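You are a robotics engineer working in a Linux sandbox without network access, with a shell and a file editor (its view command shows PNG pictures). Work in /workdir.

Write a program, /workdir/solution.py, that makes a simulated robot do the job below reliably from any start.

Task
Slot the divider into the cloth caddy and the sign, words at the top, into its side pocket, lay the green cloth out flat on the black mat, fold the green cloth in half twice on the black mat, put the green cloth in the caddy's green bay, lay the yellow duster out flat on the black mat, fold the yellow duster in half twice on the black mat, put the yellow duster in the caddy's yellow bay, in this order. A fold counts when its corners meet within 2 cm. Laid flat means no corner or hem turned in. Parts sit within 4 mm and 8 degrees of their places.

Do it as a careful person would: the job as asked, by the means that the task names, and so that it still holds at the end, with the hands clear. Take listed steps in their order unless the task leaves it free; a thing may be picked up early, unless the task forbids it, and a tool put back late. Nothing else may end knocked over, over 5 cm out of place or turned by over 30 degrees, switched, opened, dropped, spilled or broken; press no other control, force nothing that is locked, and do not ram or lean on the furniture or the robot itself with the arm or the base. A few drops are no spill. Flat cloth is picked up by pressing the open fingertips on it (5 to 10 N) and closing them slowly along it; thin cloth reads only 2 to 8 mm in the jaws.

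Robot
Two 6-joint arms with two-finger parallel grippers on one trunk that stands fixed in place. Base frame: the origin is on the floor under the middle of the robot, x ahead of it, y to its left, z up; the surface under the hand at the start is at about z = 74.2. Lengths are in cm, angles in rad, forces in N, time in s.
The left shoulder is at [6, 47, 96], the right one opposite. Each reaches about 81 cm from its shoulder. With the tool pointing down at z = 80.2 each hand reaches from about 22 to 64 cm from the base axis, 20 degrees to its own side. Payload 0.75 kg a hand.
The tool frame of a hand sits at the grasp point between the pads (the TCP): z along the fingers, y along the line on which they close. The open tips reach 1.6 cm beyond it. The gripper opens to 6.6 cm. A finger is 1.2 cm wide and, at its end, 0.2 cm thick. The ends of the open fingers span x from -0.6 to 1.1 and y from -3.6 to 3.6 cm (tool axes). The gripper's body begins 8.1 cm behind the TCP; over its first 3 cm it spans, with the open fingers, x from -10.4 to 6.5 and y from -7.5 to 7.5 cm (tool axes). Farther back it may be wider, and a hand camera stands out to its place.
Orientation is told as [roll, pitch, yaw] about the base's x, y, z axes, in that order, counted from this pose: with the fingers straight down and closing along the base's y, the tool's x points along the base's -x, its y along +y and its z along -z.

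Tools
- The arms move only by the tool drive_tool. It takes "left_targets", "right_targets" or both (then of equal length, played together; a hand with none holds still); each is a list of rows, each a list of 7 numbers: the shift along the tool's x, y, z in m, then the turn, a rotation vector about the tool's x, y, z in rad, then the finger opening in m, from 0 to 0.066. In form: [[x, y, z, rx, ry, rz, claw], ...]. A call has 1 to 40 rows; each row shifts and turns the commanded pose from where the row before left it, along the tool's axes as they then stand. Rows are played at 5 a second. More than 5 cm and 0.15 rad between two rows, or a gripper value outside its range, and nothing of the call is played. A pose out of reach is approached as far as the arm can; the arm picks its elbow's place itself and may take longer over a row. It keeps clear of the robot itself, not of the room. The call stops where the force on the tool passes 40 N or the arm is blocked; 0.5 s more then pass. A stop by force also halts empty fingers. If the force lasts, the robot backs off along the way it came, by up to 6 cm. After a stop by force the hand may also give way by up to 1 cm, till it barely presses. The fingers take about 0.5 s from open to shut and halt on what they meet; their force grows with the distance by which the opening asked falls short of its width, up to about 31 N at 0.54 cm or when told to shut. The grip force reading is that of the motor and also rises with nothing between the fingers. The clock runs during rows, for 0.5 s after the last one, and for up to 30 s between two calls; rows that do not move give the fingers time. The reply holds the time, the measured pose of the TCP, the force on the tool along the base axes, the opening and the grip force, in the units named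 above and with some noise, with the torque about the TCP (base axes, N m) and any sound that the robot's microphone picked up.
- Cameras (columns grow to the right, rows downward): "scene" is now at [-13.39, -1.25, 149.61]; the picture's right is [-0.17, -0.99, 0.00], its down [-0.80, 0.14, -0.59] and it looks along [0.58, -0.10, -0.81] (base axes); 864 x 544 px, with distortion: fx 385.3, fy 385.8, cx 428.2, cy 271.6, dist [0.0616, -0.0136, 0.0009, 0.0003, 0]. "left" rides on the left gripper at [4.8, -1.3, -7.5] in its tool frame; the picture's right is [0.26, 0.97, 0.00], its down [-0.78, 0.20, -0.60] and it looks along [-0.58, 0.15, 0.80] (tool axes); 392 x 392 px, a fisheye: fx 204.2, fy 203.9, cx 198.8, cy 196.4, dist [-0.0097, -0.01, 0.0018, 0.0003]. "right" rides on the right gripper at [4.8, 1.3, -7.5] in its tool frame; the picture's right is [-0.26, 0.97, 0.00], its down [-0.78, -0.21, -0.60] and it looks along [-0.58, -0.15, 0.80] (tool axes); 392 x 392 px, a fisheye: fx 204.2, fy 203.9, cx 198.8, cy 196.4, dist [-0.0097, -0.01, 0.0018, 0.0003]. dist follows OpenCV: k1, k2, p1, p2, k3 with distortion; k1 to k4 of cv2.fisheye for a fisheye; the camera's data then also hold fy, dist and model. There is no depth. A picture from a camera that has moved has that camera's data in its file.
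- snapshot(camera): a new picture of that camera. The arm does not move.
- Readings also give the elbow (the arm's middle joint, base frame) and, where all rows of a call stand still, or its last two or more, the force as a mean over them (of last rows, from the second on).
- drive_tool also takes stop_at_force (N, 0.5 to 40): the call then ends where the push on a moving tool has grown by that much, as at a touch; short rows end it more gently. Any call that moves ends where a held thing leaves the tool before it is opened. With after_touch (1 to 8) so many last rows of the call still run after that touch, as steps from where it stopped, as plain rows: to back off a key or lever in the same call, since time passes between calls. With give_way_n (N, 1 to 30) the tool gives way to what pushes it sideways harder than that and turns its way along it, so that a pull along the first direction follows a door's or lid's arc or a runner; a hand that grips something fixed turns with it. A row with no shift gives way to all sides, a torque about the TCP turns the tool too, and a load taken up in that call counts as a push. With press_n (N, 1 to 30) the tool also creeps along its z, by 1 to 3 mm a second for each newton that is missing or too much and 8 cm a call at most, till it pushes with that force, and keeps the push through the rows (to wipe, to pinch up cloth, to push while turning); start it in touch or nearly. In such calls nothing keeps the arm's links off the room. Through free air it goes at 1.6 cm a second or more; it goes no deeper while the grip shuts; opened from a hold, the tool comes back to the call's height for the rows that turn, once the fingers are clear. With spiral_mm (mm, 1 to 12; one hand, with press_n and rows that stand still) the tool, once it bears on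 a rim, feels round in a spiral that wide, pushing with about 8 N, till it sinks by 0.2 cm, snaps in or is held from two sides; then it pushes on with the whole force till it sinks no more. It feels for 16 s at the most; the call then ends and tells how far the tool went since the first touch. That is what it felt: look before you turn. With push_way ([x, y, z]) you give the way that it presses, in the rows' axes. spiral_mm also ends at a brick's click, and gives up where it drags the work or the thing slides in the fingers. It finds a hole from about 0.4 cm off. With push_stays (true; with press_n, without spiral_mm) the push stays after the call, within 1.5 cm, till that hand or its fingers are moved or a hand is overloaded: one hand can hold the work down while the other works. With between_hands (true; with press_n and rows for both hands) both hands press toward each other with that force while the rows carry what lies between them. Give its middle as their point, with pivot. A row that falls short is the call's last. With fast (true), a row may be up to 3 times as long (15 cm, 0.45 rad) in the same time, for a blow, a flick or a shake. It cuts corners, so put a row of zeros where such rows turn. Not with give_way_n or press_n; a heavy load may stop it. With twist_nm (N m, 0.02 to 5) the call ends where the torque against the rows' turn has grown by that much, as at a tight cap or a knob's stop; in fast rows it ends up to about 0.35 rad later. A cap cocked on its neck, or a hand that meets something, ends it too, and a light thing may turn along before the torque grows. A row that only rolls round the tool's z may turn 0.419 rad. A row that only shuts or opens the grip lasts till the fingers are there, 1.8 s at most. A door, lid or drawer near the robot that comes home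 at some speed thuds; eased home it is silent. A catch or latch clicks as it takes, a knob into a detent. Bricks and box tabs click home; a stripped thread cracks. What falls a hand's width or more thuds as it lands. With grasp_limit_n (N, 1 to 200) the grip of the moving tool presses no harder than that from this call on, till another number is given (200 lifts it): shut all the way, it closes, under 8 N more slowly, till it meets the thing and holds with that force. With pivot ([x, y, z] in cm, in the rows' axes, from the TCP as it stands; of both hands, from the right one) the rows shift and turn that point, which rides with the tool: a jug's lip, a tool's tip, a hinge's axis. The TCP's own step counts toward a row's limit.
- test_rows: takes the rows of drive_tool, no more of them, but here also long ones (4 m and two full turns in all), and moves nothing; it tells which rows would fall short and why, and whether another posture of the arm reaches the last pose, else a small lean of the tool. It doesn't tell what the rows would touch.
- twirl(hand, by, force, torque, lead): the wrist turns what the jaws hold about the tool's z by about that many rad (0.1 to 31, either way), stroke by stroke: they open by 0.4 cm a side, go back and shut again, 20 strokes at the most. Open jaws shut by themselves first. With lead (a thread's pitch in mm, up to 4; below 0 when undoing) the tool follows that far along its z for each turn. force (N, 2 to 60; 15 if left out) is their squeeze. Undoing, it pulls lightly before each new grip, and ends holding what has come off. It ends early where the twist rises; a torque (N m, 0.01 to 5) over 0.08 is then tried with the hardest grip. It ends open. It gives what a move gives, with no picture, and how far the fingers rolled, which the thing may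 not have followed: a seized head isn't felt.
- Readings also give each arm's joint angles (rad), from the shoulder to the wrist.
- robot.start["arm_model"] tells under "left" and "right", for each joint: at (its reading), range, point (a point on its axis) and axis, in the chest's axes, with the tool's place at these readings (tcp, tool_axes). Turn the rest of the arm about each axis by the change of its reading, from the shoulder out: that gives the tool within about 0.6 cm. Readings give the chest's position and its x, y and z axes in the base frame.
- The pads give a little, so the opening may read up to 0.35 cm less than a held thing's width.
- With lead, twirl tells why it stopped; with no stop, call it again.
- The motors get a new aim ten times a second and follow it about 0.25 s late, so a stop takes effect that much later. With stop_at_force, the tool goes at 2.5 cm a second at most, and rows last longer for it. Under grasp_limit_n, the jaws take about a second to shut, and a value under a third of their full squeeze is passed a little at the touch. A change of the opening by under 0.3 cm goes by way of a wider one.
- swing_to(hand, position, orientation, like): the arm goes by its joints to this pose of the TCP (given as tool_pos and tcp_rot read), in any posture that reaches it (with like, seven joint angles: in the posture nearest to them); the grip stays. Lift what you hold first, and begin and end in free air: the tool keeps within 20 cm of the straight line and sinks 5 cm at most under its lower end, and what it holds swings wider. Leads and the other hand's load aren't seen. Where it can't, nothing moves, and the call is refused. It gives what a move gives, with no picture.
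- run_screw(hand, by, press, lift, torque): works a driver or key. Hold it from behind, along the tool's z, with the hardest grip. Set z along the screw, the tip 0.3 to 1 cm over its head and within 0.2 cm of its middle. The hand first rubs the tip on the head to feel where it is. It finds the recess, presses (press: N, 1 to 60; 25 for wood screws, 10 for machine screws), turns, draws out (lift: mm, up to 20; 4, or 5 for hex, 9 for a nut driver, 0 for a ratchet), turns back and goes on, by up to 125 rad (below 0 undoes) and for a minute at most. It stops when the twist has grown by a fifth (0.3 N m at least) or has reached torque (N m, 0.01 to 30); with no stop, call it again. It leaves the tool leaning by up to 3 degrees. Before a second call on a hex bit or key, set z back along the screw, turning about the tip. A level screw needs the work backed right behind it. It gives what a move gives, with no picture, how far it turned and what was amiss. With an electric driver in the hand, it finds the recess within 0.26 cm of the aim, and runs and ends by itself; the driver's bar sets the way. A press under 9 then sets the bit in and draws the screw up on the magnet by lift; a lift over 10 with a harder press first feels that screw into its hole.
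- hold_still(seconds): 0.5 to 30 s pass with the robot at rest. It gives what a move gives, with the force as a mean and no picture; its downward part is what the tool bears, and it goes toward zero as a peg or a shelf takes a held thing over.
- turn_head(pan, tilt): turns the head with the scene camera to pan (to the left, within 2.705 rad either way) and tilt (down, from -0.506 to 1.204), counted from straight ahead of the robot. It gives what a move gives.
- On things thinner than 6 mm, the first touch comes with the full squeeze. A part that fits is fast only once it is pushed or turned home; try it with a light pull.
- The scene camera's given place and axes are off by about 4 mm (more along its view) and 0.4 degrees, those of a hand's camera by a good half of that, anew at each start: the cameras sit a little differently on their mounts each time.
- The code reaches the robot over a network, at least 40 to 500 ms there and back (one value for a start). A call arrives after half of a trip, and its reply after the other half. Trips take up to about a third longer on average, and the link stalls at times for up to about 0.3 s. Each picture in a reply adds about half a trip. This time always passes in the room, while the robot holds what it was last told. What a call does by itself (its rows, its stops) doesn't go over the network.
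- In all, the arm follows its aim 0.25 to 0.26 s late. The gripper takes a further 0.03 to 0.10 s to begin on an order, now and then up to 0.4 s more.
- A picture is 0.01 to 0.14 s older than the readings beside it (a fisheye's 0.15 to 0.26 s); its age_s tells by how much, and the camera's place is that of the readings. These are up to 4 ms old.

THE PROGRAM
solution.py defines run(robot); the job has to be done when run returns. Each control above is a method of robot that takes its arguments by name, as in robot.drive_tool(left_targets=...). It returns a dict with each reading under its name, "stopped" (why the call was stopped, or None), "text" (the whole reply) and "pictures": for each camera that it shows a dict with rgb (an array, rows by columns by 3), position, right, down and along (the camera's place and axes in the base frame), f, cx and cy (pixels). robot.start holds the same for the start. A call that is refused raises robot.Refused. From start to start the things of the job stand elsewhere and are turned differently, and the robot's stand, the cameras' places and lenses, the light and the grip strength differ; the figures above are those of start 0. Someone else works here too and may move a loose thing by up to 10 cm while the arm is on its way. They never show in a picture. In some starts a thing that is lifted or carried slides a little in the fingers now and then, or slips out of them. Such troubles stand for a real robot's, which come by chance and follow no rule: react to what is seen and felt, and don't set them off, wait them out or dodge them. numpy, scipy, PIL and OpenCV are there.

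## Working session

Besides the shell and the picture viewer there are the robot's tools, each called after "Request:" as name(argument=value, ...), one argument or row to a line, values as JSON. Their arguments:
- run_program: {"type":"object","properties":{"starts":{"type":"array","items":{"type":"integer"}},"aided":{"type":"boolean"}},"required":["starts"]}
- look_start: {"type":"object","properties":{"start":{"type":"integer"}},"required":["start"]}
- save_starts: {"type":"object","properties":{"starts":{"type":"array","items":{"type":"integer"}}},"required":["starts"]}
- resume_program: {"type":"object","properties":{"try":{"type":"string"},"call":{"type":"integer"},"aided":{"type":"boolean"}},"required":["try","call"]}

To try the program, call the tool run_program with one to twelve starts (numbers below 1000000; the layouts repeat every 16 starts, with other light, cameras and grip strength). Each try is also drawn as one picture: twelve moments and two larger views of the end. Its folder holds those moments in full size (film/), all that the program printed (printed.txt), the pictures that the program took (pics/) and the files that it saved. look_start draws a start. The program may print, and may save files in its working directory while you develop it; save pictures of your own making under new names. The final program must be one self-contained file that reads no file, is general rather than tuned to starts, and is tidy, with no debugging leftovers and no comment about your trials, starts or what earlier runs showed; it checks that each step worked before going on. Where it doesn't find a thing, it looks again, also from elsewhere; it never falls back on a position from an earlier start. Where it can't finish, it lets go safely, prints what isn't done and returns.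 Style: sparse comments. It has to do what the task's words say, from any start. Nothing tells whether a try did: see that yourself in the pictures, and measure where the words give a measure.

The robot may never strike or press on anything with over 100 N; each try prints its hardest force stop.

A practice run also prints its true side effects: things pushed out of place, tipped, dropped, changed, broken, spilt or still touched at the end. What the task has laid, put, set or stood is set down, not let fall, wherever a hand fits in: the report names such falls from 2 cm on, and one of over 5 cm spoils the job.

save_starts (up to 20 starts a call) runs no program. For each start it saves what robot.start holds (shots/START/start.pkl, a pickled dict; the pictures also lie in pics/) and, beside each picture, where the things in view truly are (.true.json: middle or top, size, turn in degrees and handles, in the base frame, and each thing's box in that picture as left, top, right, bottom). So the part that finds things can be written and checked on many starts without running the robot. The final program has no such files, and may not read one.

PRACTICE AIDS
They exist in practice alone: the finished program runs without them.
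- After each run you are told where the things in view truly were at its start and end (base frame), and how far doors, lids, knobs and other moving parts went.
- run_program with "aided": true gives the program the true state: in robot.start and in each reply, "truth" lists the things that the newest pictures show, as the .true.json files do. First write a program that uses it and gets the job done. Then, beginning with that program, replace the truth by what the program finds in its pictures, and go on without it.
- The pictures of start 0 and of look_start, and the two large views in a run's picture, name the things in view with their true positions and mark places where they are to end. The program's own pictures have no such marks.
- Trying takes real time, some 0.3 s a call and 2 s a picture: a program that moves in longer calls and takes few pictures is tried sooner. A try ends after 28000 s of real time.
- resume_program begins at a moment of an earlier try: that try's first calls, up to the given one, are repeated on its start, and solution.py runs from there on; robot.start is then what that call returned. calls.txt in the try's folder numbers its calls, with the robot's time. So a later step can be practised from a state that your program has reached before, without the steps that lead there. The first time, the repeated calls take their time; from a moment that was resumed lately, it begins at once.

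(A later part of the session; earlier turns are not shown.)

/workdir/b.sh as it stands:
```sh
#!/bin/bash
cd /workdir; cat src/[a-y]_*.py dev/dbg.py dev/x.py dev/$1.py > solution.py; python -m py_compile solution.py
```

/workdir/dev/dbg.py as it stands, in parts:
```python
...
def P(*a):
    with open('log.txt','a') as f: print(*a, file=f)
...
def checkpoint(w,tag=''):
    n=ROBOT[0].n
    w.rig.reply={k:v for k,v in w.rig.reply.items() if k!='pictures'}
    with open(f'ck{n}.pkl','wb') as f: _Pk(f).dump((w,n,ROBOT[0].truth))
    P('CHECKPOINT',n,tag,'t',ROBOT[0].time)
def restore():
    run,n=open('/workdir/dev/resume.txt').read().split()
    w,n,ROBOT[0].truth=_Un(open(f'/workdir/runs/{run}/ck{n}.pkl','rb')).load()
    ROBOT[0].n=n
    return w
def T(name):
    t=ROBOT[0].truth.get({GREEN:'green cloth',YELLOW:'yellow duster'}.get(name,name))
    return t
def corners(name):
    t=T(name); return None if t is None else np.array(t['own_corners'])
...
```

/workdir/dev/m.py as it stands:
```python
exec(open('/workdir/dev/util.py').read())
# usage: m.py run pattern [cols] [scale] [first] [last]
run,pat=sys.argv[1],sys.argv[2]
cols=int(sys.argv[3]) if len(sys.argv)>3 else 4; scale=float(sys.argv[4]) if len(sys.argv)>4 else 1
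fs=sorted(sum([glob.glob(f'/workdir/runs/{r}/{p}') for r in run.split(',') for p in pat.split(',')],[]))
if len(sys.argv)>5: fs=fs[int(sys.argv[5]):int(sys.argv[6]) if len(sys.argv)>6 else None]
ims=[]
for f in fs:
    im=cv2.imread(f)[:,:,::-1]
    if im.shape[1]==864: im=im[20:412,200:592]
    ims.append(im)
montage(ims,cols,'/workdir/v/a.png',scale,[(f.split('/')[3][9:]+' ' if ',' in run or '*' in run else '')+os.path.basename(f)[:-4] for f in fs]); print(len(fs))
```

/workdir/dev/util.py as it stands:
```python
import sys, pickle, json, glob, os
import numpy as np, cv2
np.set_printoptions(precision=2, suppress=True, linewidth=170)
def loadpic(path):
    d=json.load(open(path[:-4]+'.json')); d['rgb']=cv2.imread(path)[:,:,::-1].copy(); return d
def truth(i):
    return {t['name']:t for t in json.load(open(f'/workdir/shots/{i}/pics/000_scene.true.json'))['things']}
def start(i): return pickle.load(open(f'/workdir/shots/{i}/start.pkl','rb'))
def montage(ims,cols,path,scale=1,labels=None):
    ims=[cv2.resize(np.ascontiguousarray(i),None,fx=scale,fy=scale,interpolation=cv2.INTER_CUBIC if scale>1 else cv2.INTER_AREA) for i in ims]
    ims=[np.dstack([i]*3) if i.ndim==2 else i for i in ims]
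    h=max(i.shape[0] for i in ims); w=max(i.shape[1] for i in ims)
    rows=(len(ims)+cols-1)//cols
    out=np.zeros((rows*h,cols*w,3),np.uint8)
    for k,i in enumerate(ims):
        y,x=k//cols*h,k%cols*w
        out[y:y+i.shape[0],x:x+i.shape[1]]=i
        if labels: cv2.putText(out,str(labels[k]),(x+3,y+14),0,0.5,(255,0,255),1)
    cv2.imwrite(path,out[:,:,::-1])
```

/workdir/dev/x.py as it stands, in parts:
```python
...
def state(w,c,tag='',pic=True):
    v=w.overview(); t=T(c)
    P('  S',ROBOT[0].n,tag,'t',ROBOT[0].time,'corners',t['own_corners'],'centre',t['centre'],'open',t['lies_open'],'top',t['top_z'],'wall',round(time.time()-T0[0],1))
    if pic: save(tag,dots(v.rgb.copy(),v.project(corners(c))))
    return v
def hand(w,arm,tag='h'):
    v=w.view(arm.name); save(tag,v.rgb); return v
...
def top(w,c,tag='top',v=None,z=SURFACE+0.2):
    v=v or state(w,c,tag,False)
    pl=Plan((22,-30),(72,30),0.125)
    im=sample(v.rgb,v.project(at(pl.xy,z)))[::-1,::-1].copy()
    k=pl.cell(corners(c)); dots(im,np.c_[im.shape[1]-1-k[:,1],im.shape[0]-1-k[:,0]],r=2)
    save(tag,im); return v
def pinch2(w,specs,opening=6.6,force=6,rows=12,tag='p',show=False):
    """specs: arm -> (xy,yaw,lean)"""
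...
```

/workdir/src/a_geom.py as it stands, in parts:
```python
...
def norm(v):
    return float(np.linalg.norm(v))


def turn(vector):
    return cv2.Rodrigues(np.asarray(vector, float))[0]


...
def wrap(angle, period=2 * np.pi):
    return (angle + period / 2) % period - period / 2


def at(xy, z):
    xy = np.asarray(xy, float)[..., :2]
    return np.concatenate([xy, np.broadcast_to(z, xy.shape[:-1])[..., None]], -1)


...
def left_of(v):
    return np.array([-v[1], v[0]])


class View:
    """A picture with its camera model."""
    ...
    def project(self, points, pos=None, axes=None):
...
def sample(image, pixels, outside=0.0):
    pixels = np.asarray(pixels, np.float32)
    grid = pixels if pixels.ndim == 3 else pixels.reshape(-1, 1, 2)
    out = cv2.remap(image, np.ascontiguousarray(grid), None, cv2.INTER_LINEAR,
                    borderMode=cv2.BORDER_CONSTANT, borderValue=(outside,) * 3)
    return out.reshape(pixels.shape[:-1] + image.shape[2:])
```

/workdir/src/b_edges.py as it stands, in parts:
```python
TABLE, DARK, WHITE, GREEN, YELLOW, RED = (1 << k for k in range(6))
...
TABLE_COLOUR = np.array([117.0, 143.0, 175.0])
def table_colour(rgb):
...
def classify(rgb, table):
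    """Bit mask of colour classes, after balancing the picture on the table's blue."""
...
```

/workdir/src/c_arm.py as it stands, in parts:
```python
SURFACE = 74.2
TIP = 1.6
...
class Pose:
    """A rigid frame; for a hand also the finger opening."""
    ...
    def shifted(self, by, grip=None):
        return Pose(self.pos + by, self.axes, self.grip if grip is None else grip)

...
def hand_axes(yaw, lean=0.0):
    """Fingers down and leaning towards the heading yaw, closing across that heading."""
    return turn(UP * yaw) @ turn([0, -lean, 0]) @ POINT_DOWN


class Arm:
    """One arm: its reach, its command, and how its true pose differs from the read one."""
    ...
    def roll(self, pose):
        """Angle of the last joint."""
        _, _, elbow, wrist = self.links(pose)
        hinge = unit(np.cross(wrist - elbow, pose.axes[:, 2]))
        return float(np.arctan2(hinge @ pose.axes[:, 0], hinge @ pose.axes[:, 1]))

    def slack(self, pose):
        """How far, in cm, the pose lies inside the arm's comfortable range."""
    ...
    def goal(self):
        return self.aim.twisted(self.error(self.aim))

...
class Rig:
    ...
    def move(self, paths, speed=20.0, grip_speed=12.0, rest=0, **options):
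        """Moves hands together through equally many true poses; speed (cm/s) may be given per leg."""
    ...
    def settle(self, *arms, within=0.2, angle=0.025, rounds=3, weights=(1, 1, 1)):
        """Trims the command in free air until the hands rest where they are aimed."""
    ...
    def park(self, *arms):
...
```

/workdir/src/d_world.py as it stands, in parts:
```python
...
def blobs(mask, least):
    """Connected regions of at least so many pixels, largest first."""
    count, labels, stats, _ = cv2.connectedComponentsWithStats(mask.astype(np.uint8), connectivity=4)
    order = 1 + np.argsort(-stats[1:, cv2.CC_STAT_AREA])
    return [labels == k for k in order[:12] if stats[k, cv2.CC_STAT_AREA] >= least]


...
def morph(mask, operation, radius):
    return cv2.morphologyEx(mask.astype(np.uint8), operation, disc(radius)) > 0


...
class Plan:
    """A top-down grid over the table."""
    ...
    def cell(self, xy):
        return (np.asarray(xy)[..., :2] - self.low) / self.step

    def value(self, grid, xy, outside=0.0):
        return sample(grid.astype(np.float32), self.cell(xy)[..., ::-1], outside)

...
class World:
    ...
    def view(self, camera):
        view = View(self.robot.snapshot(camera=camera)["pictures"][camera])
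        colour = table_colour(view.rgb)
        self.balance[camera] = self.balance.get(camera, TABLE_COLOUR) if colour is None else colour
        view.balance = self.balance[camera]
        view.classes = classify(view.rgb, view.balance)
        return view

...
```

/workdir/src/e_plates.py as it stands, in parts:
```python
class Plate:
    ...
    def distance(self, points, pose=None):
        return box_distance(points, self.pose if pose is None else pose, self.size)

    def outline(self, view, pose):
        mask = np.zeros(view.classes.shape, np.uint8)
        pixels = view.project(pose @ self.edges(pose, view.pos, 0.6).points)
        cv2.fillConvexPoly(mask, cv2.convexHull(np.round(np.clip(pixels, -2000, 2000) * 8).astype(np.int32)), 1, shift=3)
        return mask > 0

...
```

View /workdir/v/a.png

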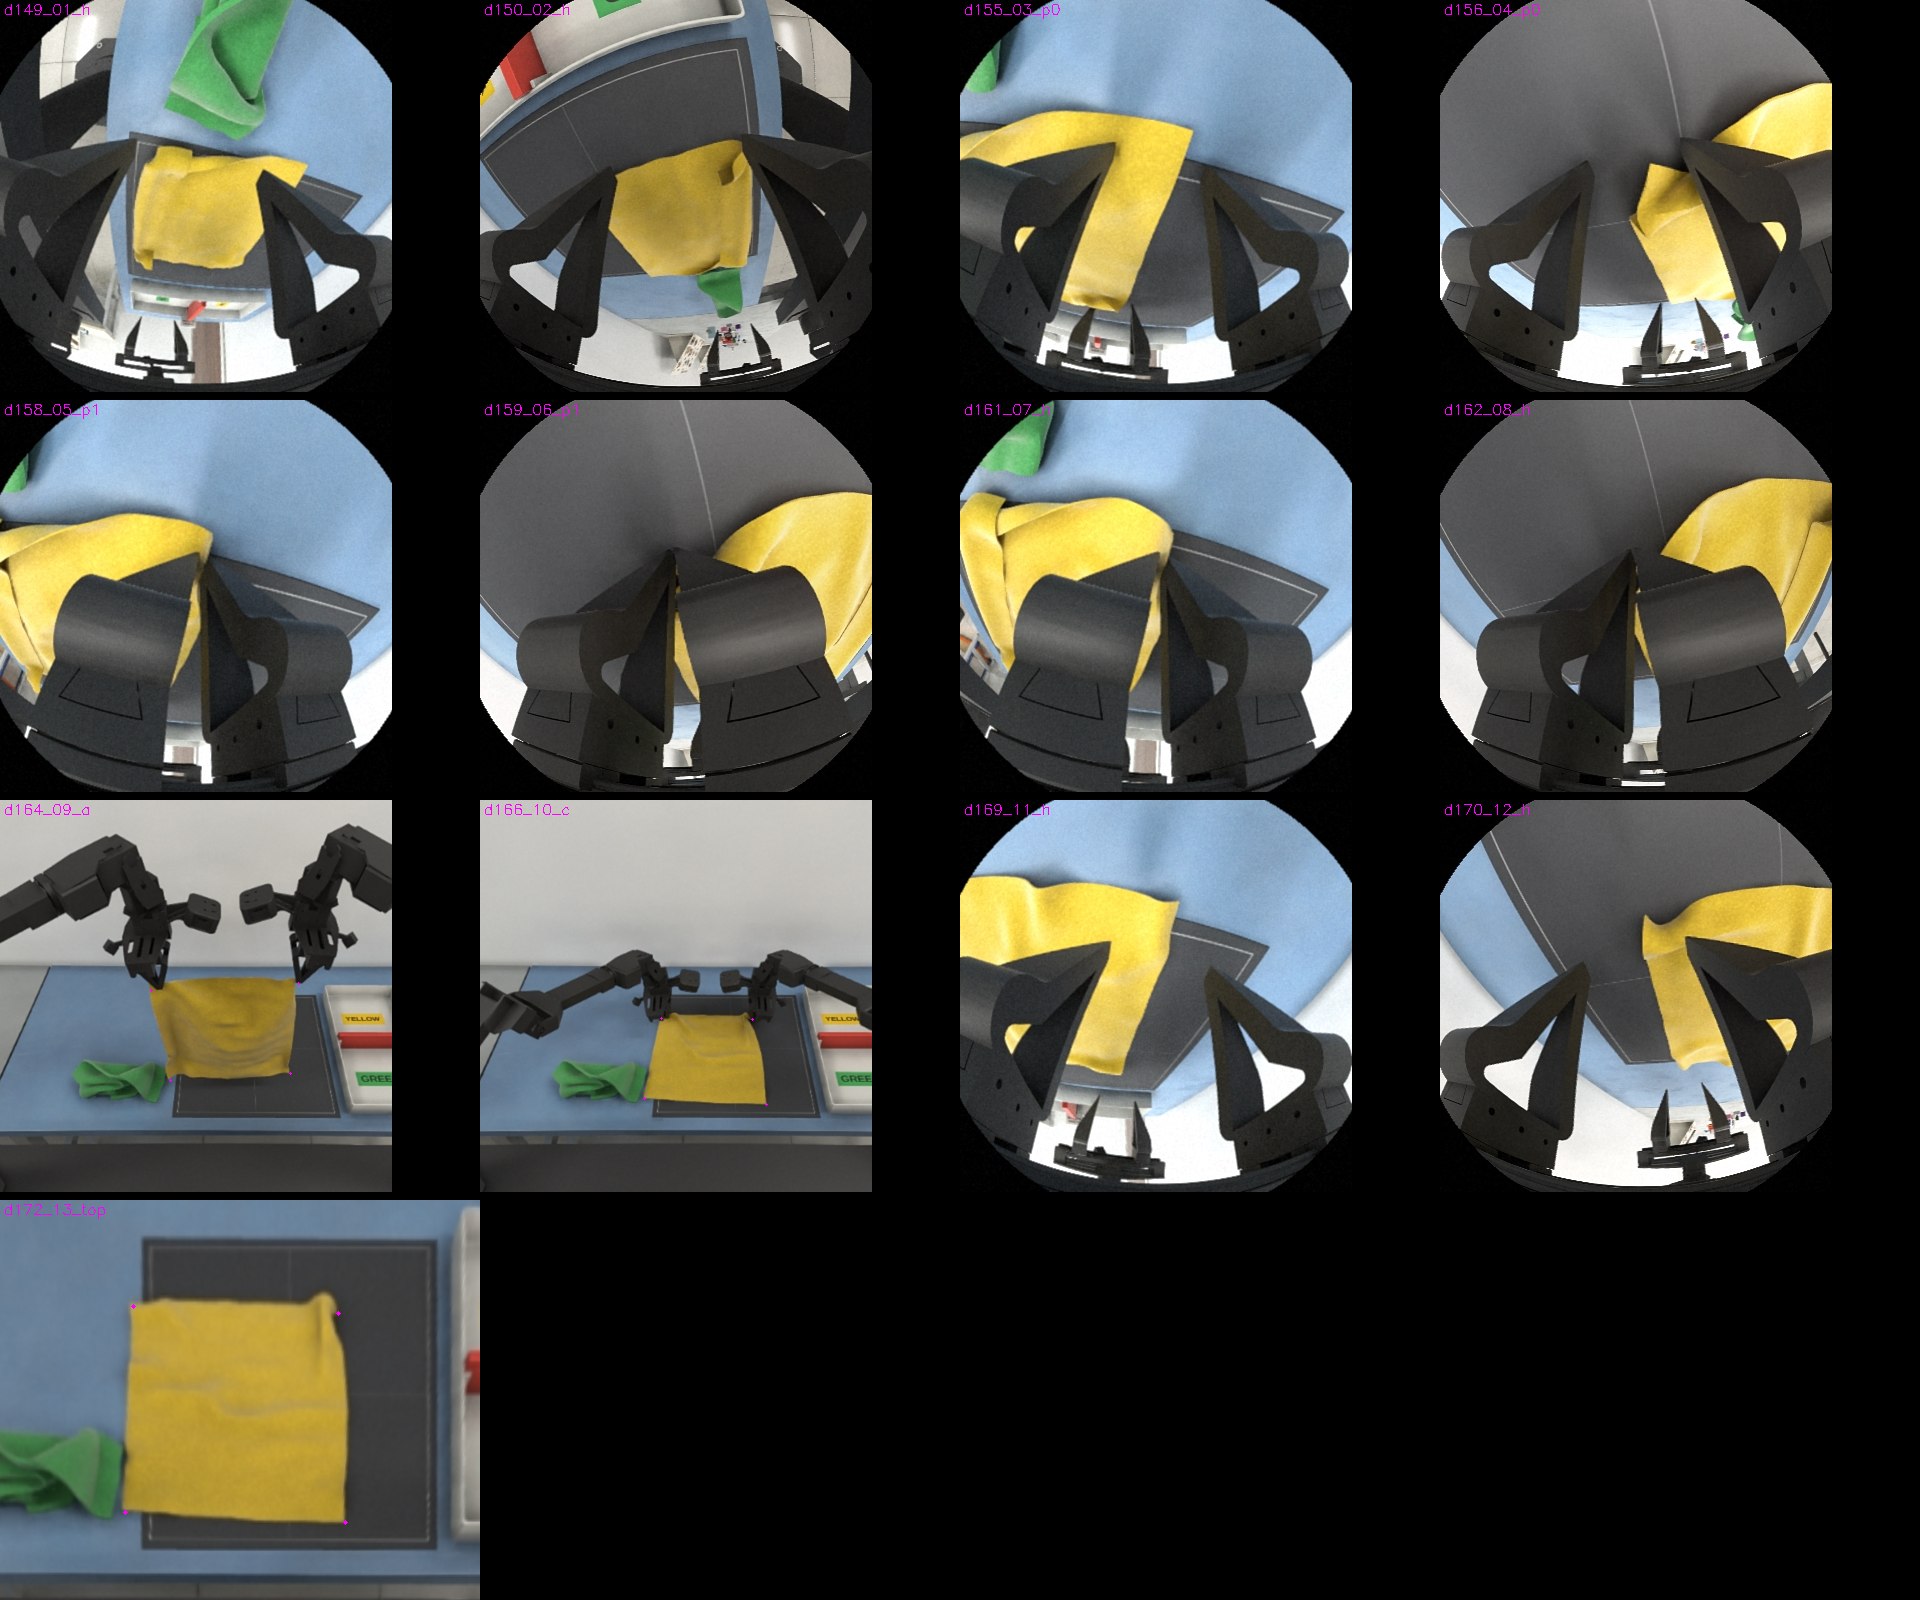

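```bash
cd /workdir; echo "015_start0 172" > dev/resume.txt; cat >> dev/x.py <<'E'
def mine(w,c):
    return corners(c)+at(w.mat.pos[:2]-np.array(T('black mat')['centre' if 'centre' in T('black mat') else 'top'])[:2],0.0)
def cant_pose(tip,yaw,fwd,cant,grip=None,lean=0):
    a=turn(at(left_of(fwd),0.)*-cant)@hand_axes(yaw,lean); return Pose(np.array(tip,float)-TIP*a[:,2],a,grip)
E
cat > dev/p_x.py <<'E'
@guarded
def run(robot):
    w=restore(); rig=w.rig; l=rig.left; r=rig.right; S=SURFACE; H=np.pi/2
    c=mine(w,YELLOW); P(c)
    m=2.7; f=np.array([-1.,0])
    src={l:c[2,:2]+[0,-1.6],r:c[1,:2]+[0.6,1.0]}; dst={l:c[3,:2]+[0,-1.6],r:c[0,:2]+[0,1.6]}
    pinch2(w,{l:(src[l]+f*(m-2.25),-H,0.25),r:(src[r]+f*(m-2.25),H,0.25)},opening=4.5,force=5)
    paths={}
    for a,yaw in ((l,-H),(r,H)):
        s,d=src[a]+f*(m-2.25),dst[a]-f*m
        paths[a]=[cant_pose(at(s+(d-s)*t,S+z),yaw,f,-cant,lean=0.25*(1-t)) for t,z,cant in ((0.08,3,0),(0.3,7.5,0.1),(0.55,8.5,0.3),(0.8,6,0.45),(0.97,2.5,0.5),(1,1.0,0.5))]
        P([a.slack(p) for p in paths[a]])
    rig.move(paths,12); rig.settle(l,r); state(w,YELLOW,'held'); P(l.width,r.width); hand(w,l)
    rig.move({a:a.goal.shifted(at(f,0.3)*1.0,3.0) for a in (l,r)},grip_speed=4); hand(w,l)
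    rig.move({a:[a.goal.shifted(at(f*3,0.5)),a.goal.shifted(at(f*5,6))] for a in (l,r)},8); hand(w,l)
    rig.park(); top(w,YELLOW)
    checkpoint(w,'fold1')
    c=mine(w,YELLOW); f=np.array([0,1.]); m=3.0
    s=(c[0,:2]+c[1,:2])/2+[6.5,0]+f*(m-2.5); d=(c[2,:2]+c[3,:2])/2+[6.5,0]-f*m
    pinch2(w,{r:(s,0,0)},opening=5,force=5,show=True)
    path=[cant_pose(at(s+(d-s)*t,S+z),0,f,cant) for t,z,cant in ((0.08,3,0),(0.3,8,0.),(0.55,9.5,0.1),(0.8,7,0.3),(0.97,3,0.4),(1,1.3,0.4))]
    P([r.slack(p) for p in path])
    rig.move({r:path[:3]},12); state(w,YELLOW,'mid')
    rig.move({r:path[3:]},12); rig.settle(r); state(w,YELLOW,'held'); hand(w,r)
    rig.move({r:r.goal.shifted(at(f,0.5)*1.0,3.0)},grip_speed=4); hand(w,r)
    rig.move({r:[r.goal.shifted(at(f*2,0.5)),r.goal.shifted(at(f*1,5))]},8); hand(w,r)
    rig.park(); top(w,YELLOW)
    checkpoint(w,'fold2')
E
./b.sh p_x; python -c "
exec(open('dev/util.py').read()); print(truth(0)['black mat'])"
```

```text
{'name': 'black mat', 'top': [47.7, -6.5, 74.2], 'size': [37.0, 39.0], 'yaw': -90.0}
```

Request:
resume_program(
  try="015_start0",
  call=172,
  aided=true,
)

```text
start 0: the program ran to its end; ended at 296 s after 33 calls; force stops 0; side effects: none; picture: runs/016_start0/film.png
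truly, at the start (base frame, cm): red divider middle [49.1, -4.4, 76.7], turned -99.0 degrees; white sign middle [39.9, -11.1, 77.7], turned -113.0 degrees; green cloth middle [36.3, 24.5, 76.8], its own corners [[39.5, 33.0, 74.5], [32.6, 26.1, 74.3], [31.8, 15.7, 74.4], [36.8, 34.6, 78.0]], 19% lying open; black mat top [47.7, -6.5, 74.2], turned -90.0 degrees; caddy's green bay top [38.4, -36.0, 74.4], turned -90.0 degrees; yellow duster middle [56.7, 24.0, 75.5], its own corners [[58.2, 31.0, 74.1], [60.7, 19.9, 74.1], [59.5, 19.0, 77.2], [52.8, 35.1, 74.2]], 31% lying open; caddy's yellow bay top [57.6, -36.0, 74.4], turned -90.0 degrees; cloth caddy middle [48.0, -37.0, 76.0], turned -90.0 degrees
truly, at the end (base frame, cm): red divider middle [48.1, -35.9, 76.9], turned -90.0 degrees; white sign middle [48.1, -46.4, 77.9], turned -180.0 degrees; green cloth middle [36.3, 24.5, 76.8], its own corners [[39.5, 33.0, 74.5], [32.6, 26.1, 74.3], [31.7, 15.7, 74.4], [36.9, 34.6, 78.0]], 19% lying open; black mat top [47.7, -6.5, 74.2], turned -90.0 degrees; caddy's green bay top [38.4, -36.0, 74.4], turned -90.0 degrees; yellow duster middle [42.8, 5.1, 75.2], its own corners [[39.9, 13.2, 75.5], [41.9, 12.7, 75.8], [46.3, 10.0, 74.4], [32.0, 10.5, 74.8]], 31% lying open; caddy's yellow bay top [57.6, -36.0, 74.4], turned -90.0 degrees; cloth caddy middle [48.0, -37.0, 76.0], turned -90.0 degrees
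```

```bash
cd /workdir; cat runs/016_start0/log.txt; python dev/m.py 016_start0 'd*.png' 5 0.8
```

```text
[[ 31.71 -13.05  74.4 ]
 [ 57.81 -12.15  74.4 ]
 [ 58.71  13.55  74.5 ]
 [ 33.01  14.55  74.5 ]]
UNREACH left -0.9948478338594788
UNREACH right -1.2446099437470934
pinched left [58.92 11.37 75.16] [58.26 11.95 74.2 ] [-10.71   6.46   5.21] 0.0 260.3
pinched right [ 58.18 -10.57  74.81] [ 57.96 -11.15  74.2 ] [-0.11 -0.49  7.12] 0.17 260.3
[1.08426064213353, 4.945207256289106, 5.928373587476317, 4.1606556195629345, 3.7125292411854454, 3.4402158620857937]
[0.9832301072781975, 4.893404224094138, 6.048304313028947, 4.459726439519011, 3.845167279187739, 3.615459198019774]
  S 181 held t 266.1 corners [[31.6, -14.0, 74.5], [33.5, -12.7, 75.9], [46.6, 10.1, 74.4], [32.7, 13.5, 74.7]] centre [40.1, -0.6, 74.8] open 0.52 top 76.5 wall 132.1
0.0 0.17
  S 188 top t 273.9 corners [[31.6, -14.0, 74.6], [33.0, -12.7, 74.9], [46.6, 10.2, 74.4], [32.7, 13.5, 74.7]] centre [40.2, -0.6, 74.8] open 0.52 top 76.5 wall 145.6
CHECKPOINT 188 fold1 t 273.9
pinched right [ 39.52 -12.23  74.42] [ 38.91 -12.6   74.2 ] [-2.12 -1.04  7.49] 0.34 288.2
[5.73443022244564, 4.816725558867931, 1.6620585796655405, -0.001035177348938987, -2.073824598071359, -2.43854820840275]
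  S 196 mid t 290.7 corners [[36.6, -3.4, 84.4], [38.1, -0.6, 87.3], [46.3, 9.4, 74.4], [32.1, 10.8, 74.8]] centre [41.9, 1.5, 77.7] open 0.31 top 87.3 wall 188.9
   ! 197 292.4 ['right hand out of reach, approached as far as the arm can: row 5 (row 5: joint 2 at its end (1 is at the shoulder); short by 0.9 cm and 0.017 rad)']
  S 198 held t 292.4 corners [[39.5, 3.2, 80.0], [40.3, 5.4, 83.2], [46.3, 9.9, 74.4], [32.0, 10.5, 74.8]] centre [42.8, 4.6, 76.6] open 0.27 top 83.3 wall 194.9
   ! 200 293.9 ['right hand out of reach, approached as far as the arm can: row 1 (row 1: joint 2 at its end (1 is at the shoulder); short by 3.5 cm and 0.017 rad)']
   ! 202 295.2 ['right hand out of reach, approached as far as the arm can: row 1 (row 1: joint 2 at its end (1 is at the shoulder); short by 4.3 cm and 0.017 rad)']
   ! 204 296.1 ['right hand out of reach, approached as far as the arm can: row 1 (row 1: joint 2 at its end (1 is at the shoulder); short by 4.0 cm and 0.017 rad)']
  S 205 top t 296.1 corners [[39.9, 13.2, 75.5], [41.9, 12.7, 75.8], [46.3, 10.0, 74.4], [32.0, 10.5, 74.8]] centre [42.8, 5.1, 75.2] open 0.31 top 77.5 wall 202.9
CHECKPOINT 205 fold2 t 296.1
13
```

View /workdir/v/a.png

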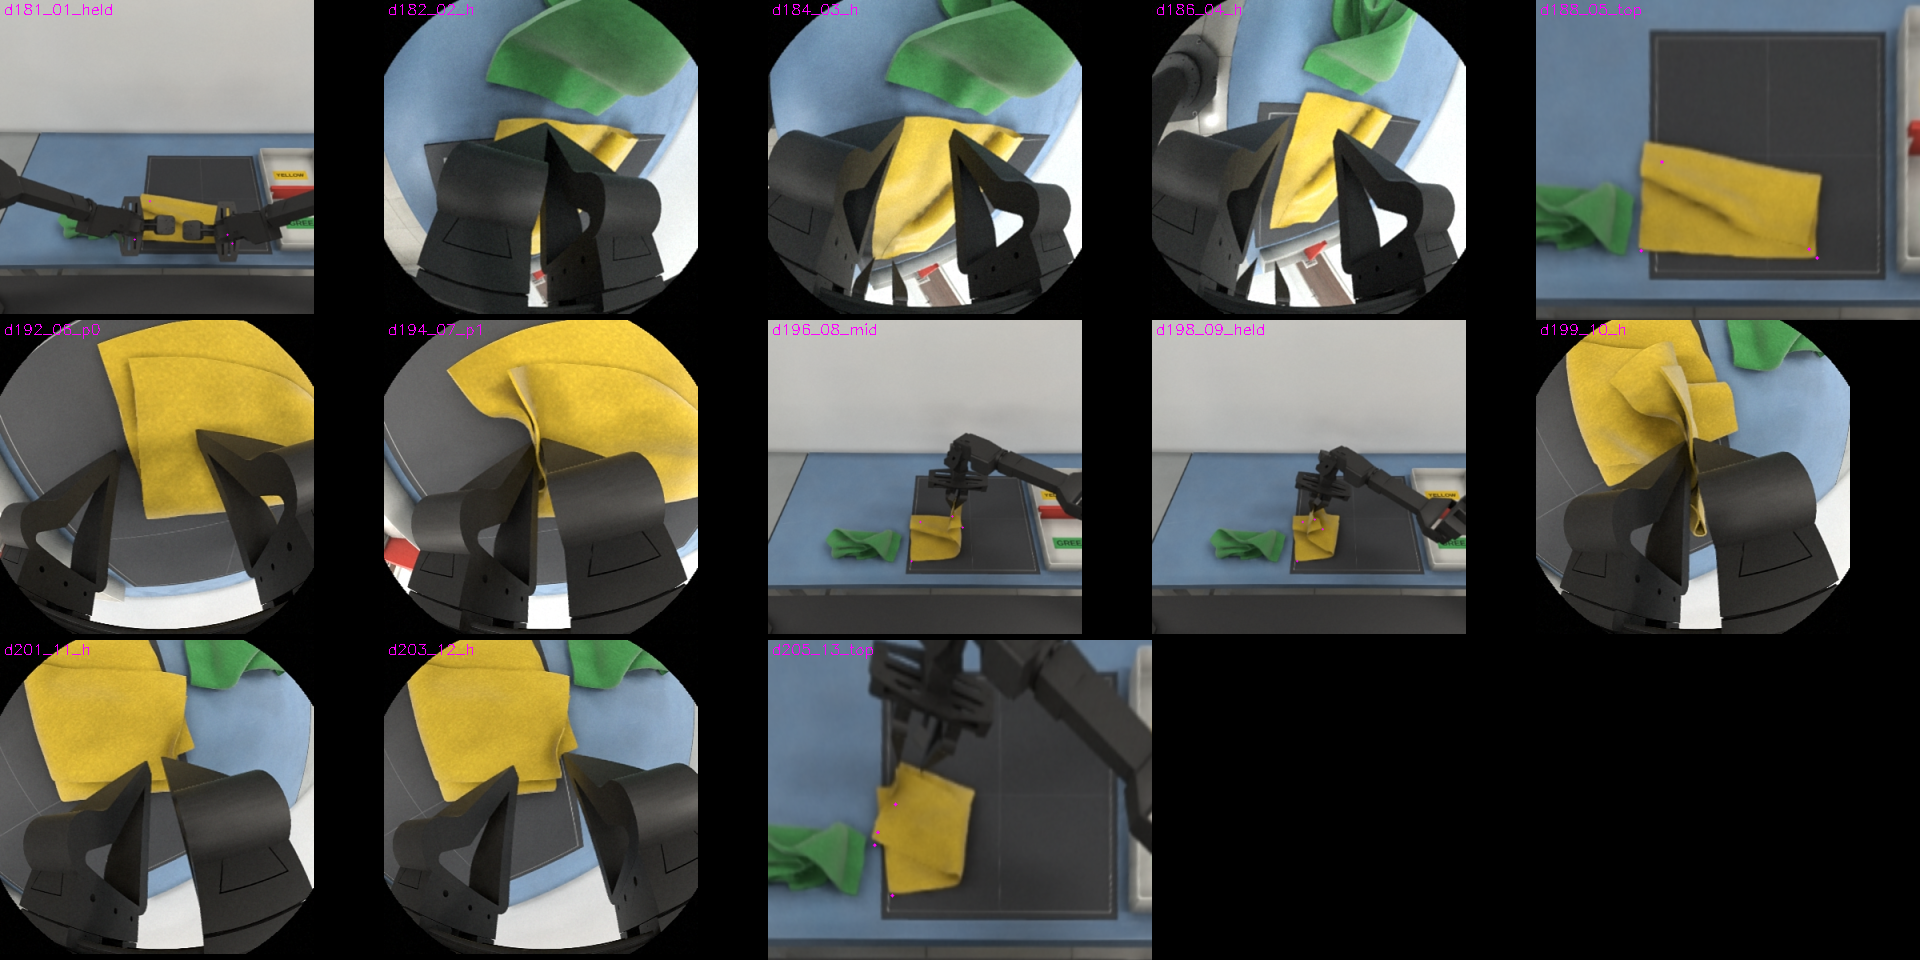

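```bash
cd /workdir; sed -n '147,205p' runs/016_start0/calls.txt | awk '{printf "%s:%s(%s) ", $1,$2,substr($4,1,1)}'; echo; cat > dev/t9.py <<'E'
exec(open('/workdir/dev/util.py').read())
for f in sorted(glob.glob('/workdir/src/[a-d]_*.py')): exec(open(f).read())
s=start(0); a=Arm('right',s)
print(a.shoulder,a.upper,a.fore,a.hand)
for z in (0,5,10,20,30,36,42):
    row=[]
    for lean in np.arange(-0.3,1.3,0.15):
        ok=[d for d in np.arange(20,90,0.25) if a.slack(Pose(np.array([6+d,-47,SURFACE+z])-TIP*hand_axes(0,lean)[:,2],hand_axes(0,lean)))>=0.3]
        row.append(f'{min(ok):.0f}-{max(ok):.0f}' if ok else '-')
    print(z,row)
print(np.arange(-0.3,1.3,0.15))
E
python dev/t9.py
```

```text
147:205.3(s) 148:208.7(d) 149:208.7(s) 150:208.8(s) 151:210.8(d) 152:211.8(d) 153:212.8(d) 154:214.0(d) 155:214.0(s) 156:214.1(s) 157:228.5(d) 158:228.6(s) 159:228.7(s) 160:230.3(d) 161:230.3(s) 162:230.4(s) 163:233.7(d) 164:233.7(s) 165:238.6(d) 166:238.7(s) 167:242.7(d) 168:244.1(d) 169:244.1(s) 170:244.2(s) 171:248.8(d) 172:248.8(s) 173:253.4(d) 174:254.4(d) 175:255.3(d) 176:256.5(d) 177:260.3(d) 178:263.9(d) 179:265.0(d) 180:266.1(d) 181:266.2(s) 182:266.3(s) 183:267.7(d) 184:267.8(s) 185:269.6(d) 186:269.6(s) 187:273.9(d) 188:273.9(s) 189:277.0(d) 190:278.0(d) 191:279.1(d) 192:279.2(s) 193:288.2(d) 194:288.2(s) 195:290.7(d) 196:290.7(s) 197:292.4(d) 198:292.4(s) 199:292.6(s) 200:293.9(d) 201:293.9(s) 202:295.2(d) 203:295.3(s) 204:296.1(d) 205:296.2(s) 
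[  5.99 -47.    96.01] 30.587038104399713 29.99810994046125 19.974668958458345
0 ['20-52', '20-56', '20-59', '30-62', '42-65', '52-68', '62-70', '70-72', '-', '-', '-']
5 ['20-53', '20-56', '20-59', '20-62', '32-66', '47-69', '58-72', '67-74', '74-75', '-', '-']
10 ['20-52', '20-56', '20-59', '20-62', '20-65', '35-68', '52-72', '64-74', '72-76', '-', '-']
20 ['20-50', '20-53', '20-56', '20-60', '20-63', '20-66', '20-70', '23-72', '65-75', '74-78', '79-79']
30 ['20-43', '20-48', '20-52', '20-55', '20-58', '20-62', '20-66', '20-69', '20-72', '20-75', '23-78']
36 ['20-34', '20-42', '20-48', '20-51', '20-55', '20-58', '20-62', '20-66', '20-70', '20-73', '20-76']
42 ['-', '-', '20-40', '20-46', '20-50', '20-54', '20-58', '20-62', '20-66', '20-70', '20-73']
[-0.3  -0.15  0.    0.15  0.3   0.45  0.6   0.75  0.9   1.05  1.2 ]
```

```bash
cd /workdir; cat > src/f_outline.py <<'E'


class Corner:
    """A convex point of an outline, with the directions of the edges that leave it."""

    def __init__(self, outline, index):
        self.index = index
        lines, bend = [], 0.0
        for way in (1, -1):
            points = outline.stretch(index + 3 * way, index + 15 * way)
            middle = points.mean(0)
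            _, spread, axes = np.linalg.svd(points - middle)
            lines.append((middle, axes[0] * np.sign(axes[0] @ (points[-1] - points[0]))))
            bend += spread[1] / np.sqrt(len(points))
        (a, self.ahead), (b, self.behind) = lines
        self.angle = float(np.arccos(np.clip(self.ahead @ self.behind, -1, 1)))
        self.xy = outline.points[index]
        meet = a + self.ahead * np.linalg.lstsq(np.c_[self.ahead, -self.behind], b - a, rcond=None)[0][0]
        blunt = norm(meet - self.xy)
        if blunt < 0.8:
            self.xy = meet
        self.quality = float(np.exp(-((self.angle - np.pi / 2) / 0.4) ** 2 - (blunt / 0.9) ** 2 - (bend / 0.25) ** 2))


class Outline:
    """A cloth seen from above; its points run anticlockwise, a grid step apart."""

    def __init__(self, plan, mask):
        self.plan, self.mask = plan, mask
        self.area = mask.sum() * plan.step ** 2
        self.centre = plan.xy[mask].mean(0)
        self.field = plan.distance(~mask) - plan.distance(mask)
        rim = max(cv2.findContours(mask.astype(np.uint8), cv2.RETR_EXTERNAL, cv2.CHAIN_APPROX_NONE)[0], key=len)
        points = ndi.gaussian_filter1d(plan.low + rim[:, 0, ::-1] * plan.step, 1.0, axis=0, mode="wrap")
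        if cv2.contourArea(points.astype(np.float32), True) < 0:
            points = points[::-1]
        points = np.vstack([points, points[:1]])
        way = np.r_[0, np.cumsum(np.linalg.norm(np.diff(points, axis=0), axis=1))]
        self.points = np.stack([np.interp(np.arange(0, way[-1], plan.step), way, p) for p in points.T], 1)
        into, onward = self.points - np.roll(self.points, 8, 0), np.roll(self.points, -8, 0) - self.points
        turning = wrap(np.arctan2(onward[:, 1], onward[:, 0]) - np.arctan2(into[:, 1], into[:, 0]))
        peaks = (turning == ndi.maximum_filter1d(turning, 15, mode="wrap")) & (turning > 0.45)
        self.corners = [Corner(self, int(k)) for k in np.flatnonzero(peaks)]

    def stretch(self, first, last):
        way = 1 if last >= first else -1
        return self.points[np.arange(first, last + way, way) % len(self.points)]

    def between(self, a, b):
        return self.stretch(a.index, a.index + (b.index - a.index) % len(self.points))

    def inside(self, xy):
        """Distance from the rim, negative outside."""
        return self.plan.value(self.field, xy, -9.0)

    def rim(self, xy, inward):
        """Where a line coming inward past xy first meets the cloth."""
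        line = xy + np.outer(np.arange(-3.5, 4, 0.1), inward)
        depth = self.inside(line)
        enters = np.flatnonzero((depth[:-1] <= 0) & (depth[1:] > 0))
        return line[enters[0]] + 0.05 * inward if len(enters) else None


def cloth_share(view, colour):
    """For each pixel, how much of it the cloth covers; NaN where the fingers hide the view."""
    rgb = view.rgb.astype(np.float32) * (TABLE_COLOUR / view.balance).astype(np.float32)
    rough = view.classes == colour
    core, rest = morph(rough, cv2.MORPH_ERODE, 1), ~morph(rough, cv2.MORPH_DILATE, 1) & (view.classes > 0)

    def nearby(where):
        weight = cv2.GaussianBlur(where.astype(np.float32), (0, 0), 1.5)[..., None]
        return cv2.GaussianBlur(rgb * where[..., None], (0, 0), 1.5) / np.maximum(weight, 1e-4), weight[..., 0] > 0.01

    (cloth, has_cloth), (ground, has_ground) = nearby(core), nearby(rest)
    share = ((rgb - ground) * (cloth - ground)).sum(-1) / np.maximum(((cloth - ground) ** 2).sum(-1), 1)
    share = np.where(has_cloth & has_ground & ~core & ~rest, np.clip(share, 0, 1), rough)
    return np.where(view.classes > 0, share, np.nan).astype(np.float32)
E
cat > dev/t10.py <<'E'
exec(open('/workdir/dev/util.py').read())
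import time
for f in sorted(glob.glob('/workdir/src/[a-f]_*.py')): exec(open(f).read())
class Un(pickle.Unpickler):
    def persistent_load(self,p): return None if p=='R' else globals()[p[1:]]
w,_,_=Un(open('/workdir/runs/009_start0/ck77.pkl','rb')).load()
def ov(path):
    v=View(loadpic(path)); v.balance=table_colour(v.rgb); v.classes=classify(v.rgb,v.balance)
    v.pos,v.axes=v.pos+w.head_error[:3],turn(w.head_error[3:])@v.axes; return v
ims=[]
for p,c in (('014_start0/pics/-1',YELLOW),('015_start0/pics/-1',YELLOW),('016_start0/pics/-1',YELLOW),('013_start0/pics/-1',YELLOW),('012_start0/pics/3',YELLOW),('010_start0/pics/1',YELLOW),('010_start0/pics/1',GREEN),('016_start0/pics/2',YELLOW)):
    d,k=p.rsplit('/',1); f=sorted(glob.glob(f'/workdir/runs/{d}/*_scene.png'))[int(k)]
    v=ov(f); t=time.time(); s=cloth_share(v,c)
    pl=w.plan; px=v.project(at(pl.xy,SURFACE+0.15)); m=sample(s,px)>0.5
    o=Outline(pl,blobs(m,100)[0]); print(f,time.time()-t,o.area,[(tuple(np.round(q.xy,1).tolist()),round(np.degrees(q.angle)),round(q.quality,2)) for q in o.corners])
    sub=Plan(o.centre-22,o.centre+22,0.11); im=sample(v.rgb,v.project(at(sub.xy,SURFACE))).copy()
    for q in sub.cell(o.points): im[int(q[0]+.5),int(q[1]+.5)]=(255,0,255)
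    for q in o.corners: cv2.circle(im,tuple(int(x) for x in sub.cell(q.xy)[::-1]),int(3+6*q.quality),(255,0,0),1)
    ims.append(im[::-1,::-1])
montage(ims,4,'/workdir/v/a.png')
E
python dev/t10.py
```

```text
/workdir/runs/014_start0/pics/179_scene.png 0.07011294364929199 559.875 [((30.9, -14.3), 101, 0.42), ((46.8, -13.7), 168, 0.0), ((50.6, -12.8), 130, 0.0), ((52.7, -11.4), 101, 0.12), ((51.3, 13.9), 88, 0.55), ((33.4, 12.2), 104, 0.41)]
/workdir/runs/015_start0/pics/209_scene.png 0.0639197826385498 737.0625 [((31.8, -13.2), 88, 0.81), ((60.2, -10.7), 68, 0.04), ((58.4, 13.6), 98, 0.76), ((33.4, 14.6), 90, 0.81)]
/workdir/runs/016_start0/pics/247_scene.png 0.04879188537597656 243.125 [((33.7, 0.1), 114, 0.24), ((48.3, -2.3), 100, 0.75), ((52.9, 9.3), 87, 0.66), ((48.5, 12.7), 130, 0.01), ((41.2, 13.5), 138, 0.0), ((32.5, 10.9), 100, 0.77)]
/workdir/runs/013_start0/pics/153_scene.png 0.05368804931640625 342.375 [((34.1, -15.5), 75, 0.35), ((53.6, 0.7), 89, 0.84), ((34.5, 16.3), 53, 0.01)]
/workdir/runs/012_start0/pics/128_scene.png 0.049178123474121094 323.875 [((36.3, -7.0), 153, 0.0), ((43.2, -10.7), 140, 0.0), ((48.7, -10.8), 86, 0.74), ((42.7, 16.0), 131, 0.03), ((38.1, 15.8), 84, 0.01), ((32.1, -2.7), 121, 0.13)]
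/workdir/runs/010_start0/pics/096_scene.png 0.056382179260253906 231.375 [((52.5, 14.9), 89, 0.72), ((61.6, 18.5), 145, 0.0), ((66.8, 24.8), 124, 0.07), ((66.5, 28.1), 132, 0.02), ((59.8, 32.1), 102, 0.03), ((53.2, 35.3), 88, 0.74), ((47.7, 30.1), 114, 0.26)]
/workdir/runs/010_start0/pics/096_scene.png 0.054630279541015625 190.0 [((31.5, 16.3), 66, 0.14), ((41.4, 14.8), 111, 0.3), ((43.0, 18.1), 140, 0.0), ((43.7, 35.4), 100, 0.58), ((39.7, 36.9), 114, 0.25), ((33.0, 32.4), 101, 0.07), ((32.9, 25.9), 148, 0.0)]
/workdir/runs/016_start0/pics/229_scene.png 0.04853415489196777 422.5625 [((31.8, -13.7), 90, 0.91), ((44.5, -14.8), 87, 0.64), ((49.7, 12.7), 93, 0.68), ((33.1, 13.9), 90, 0.69)]
```

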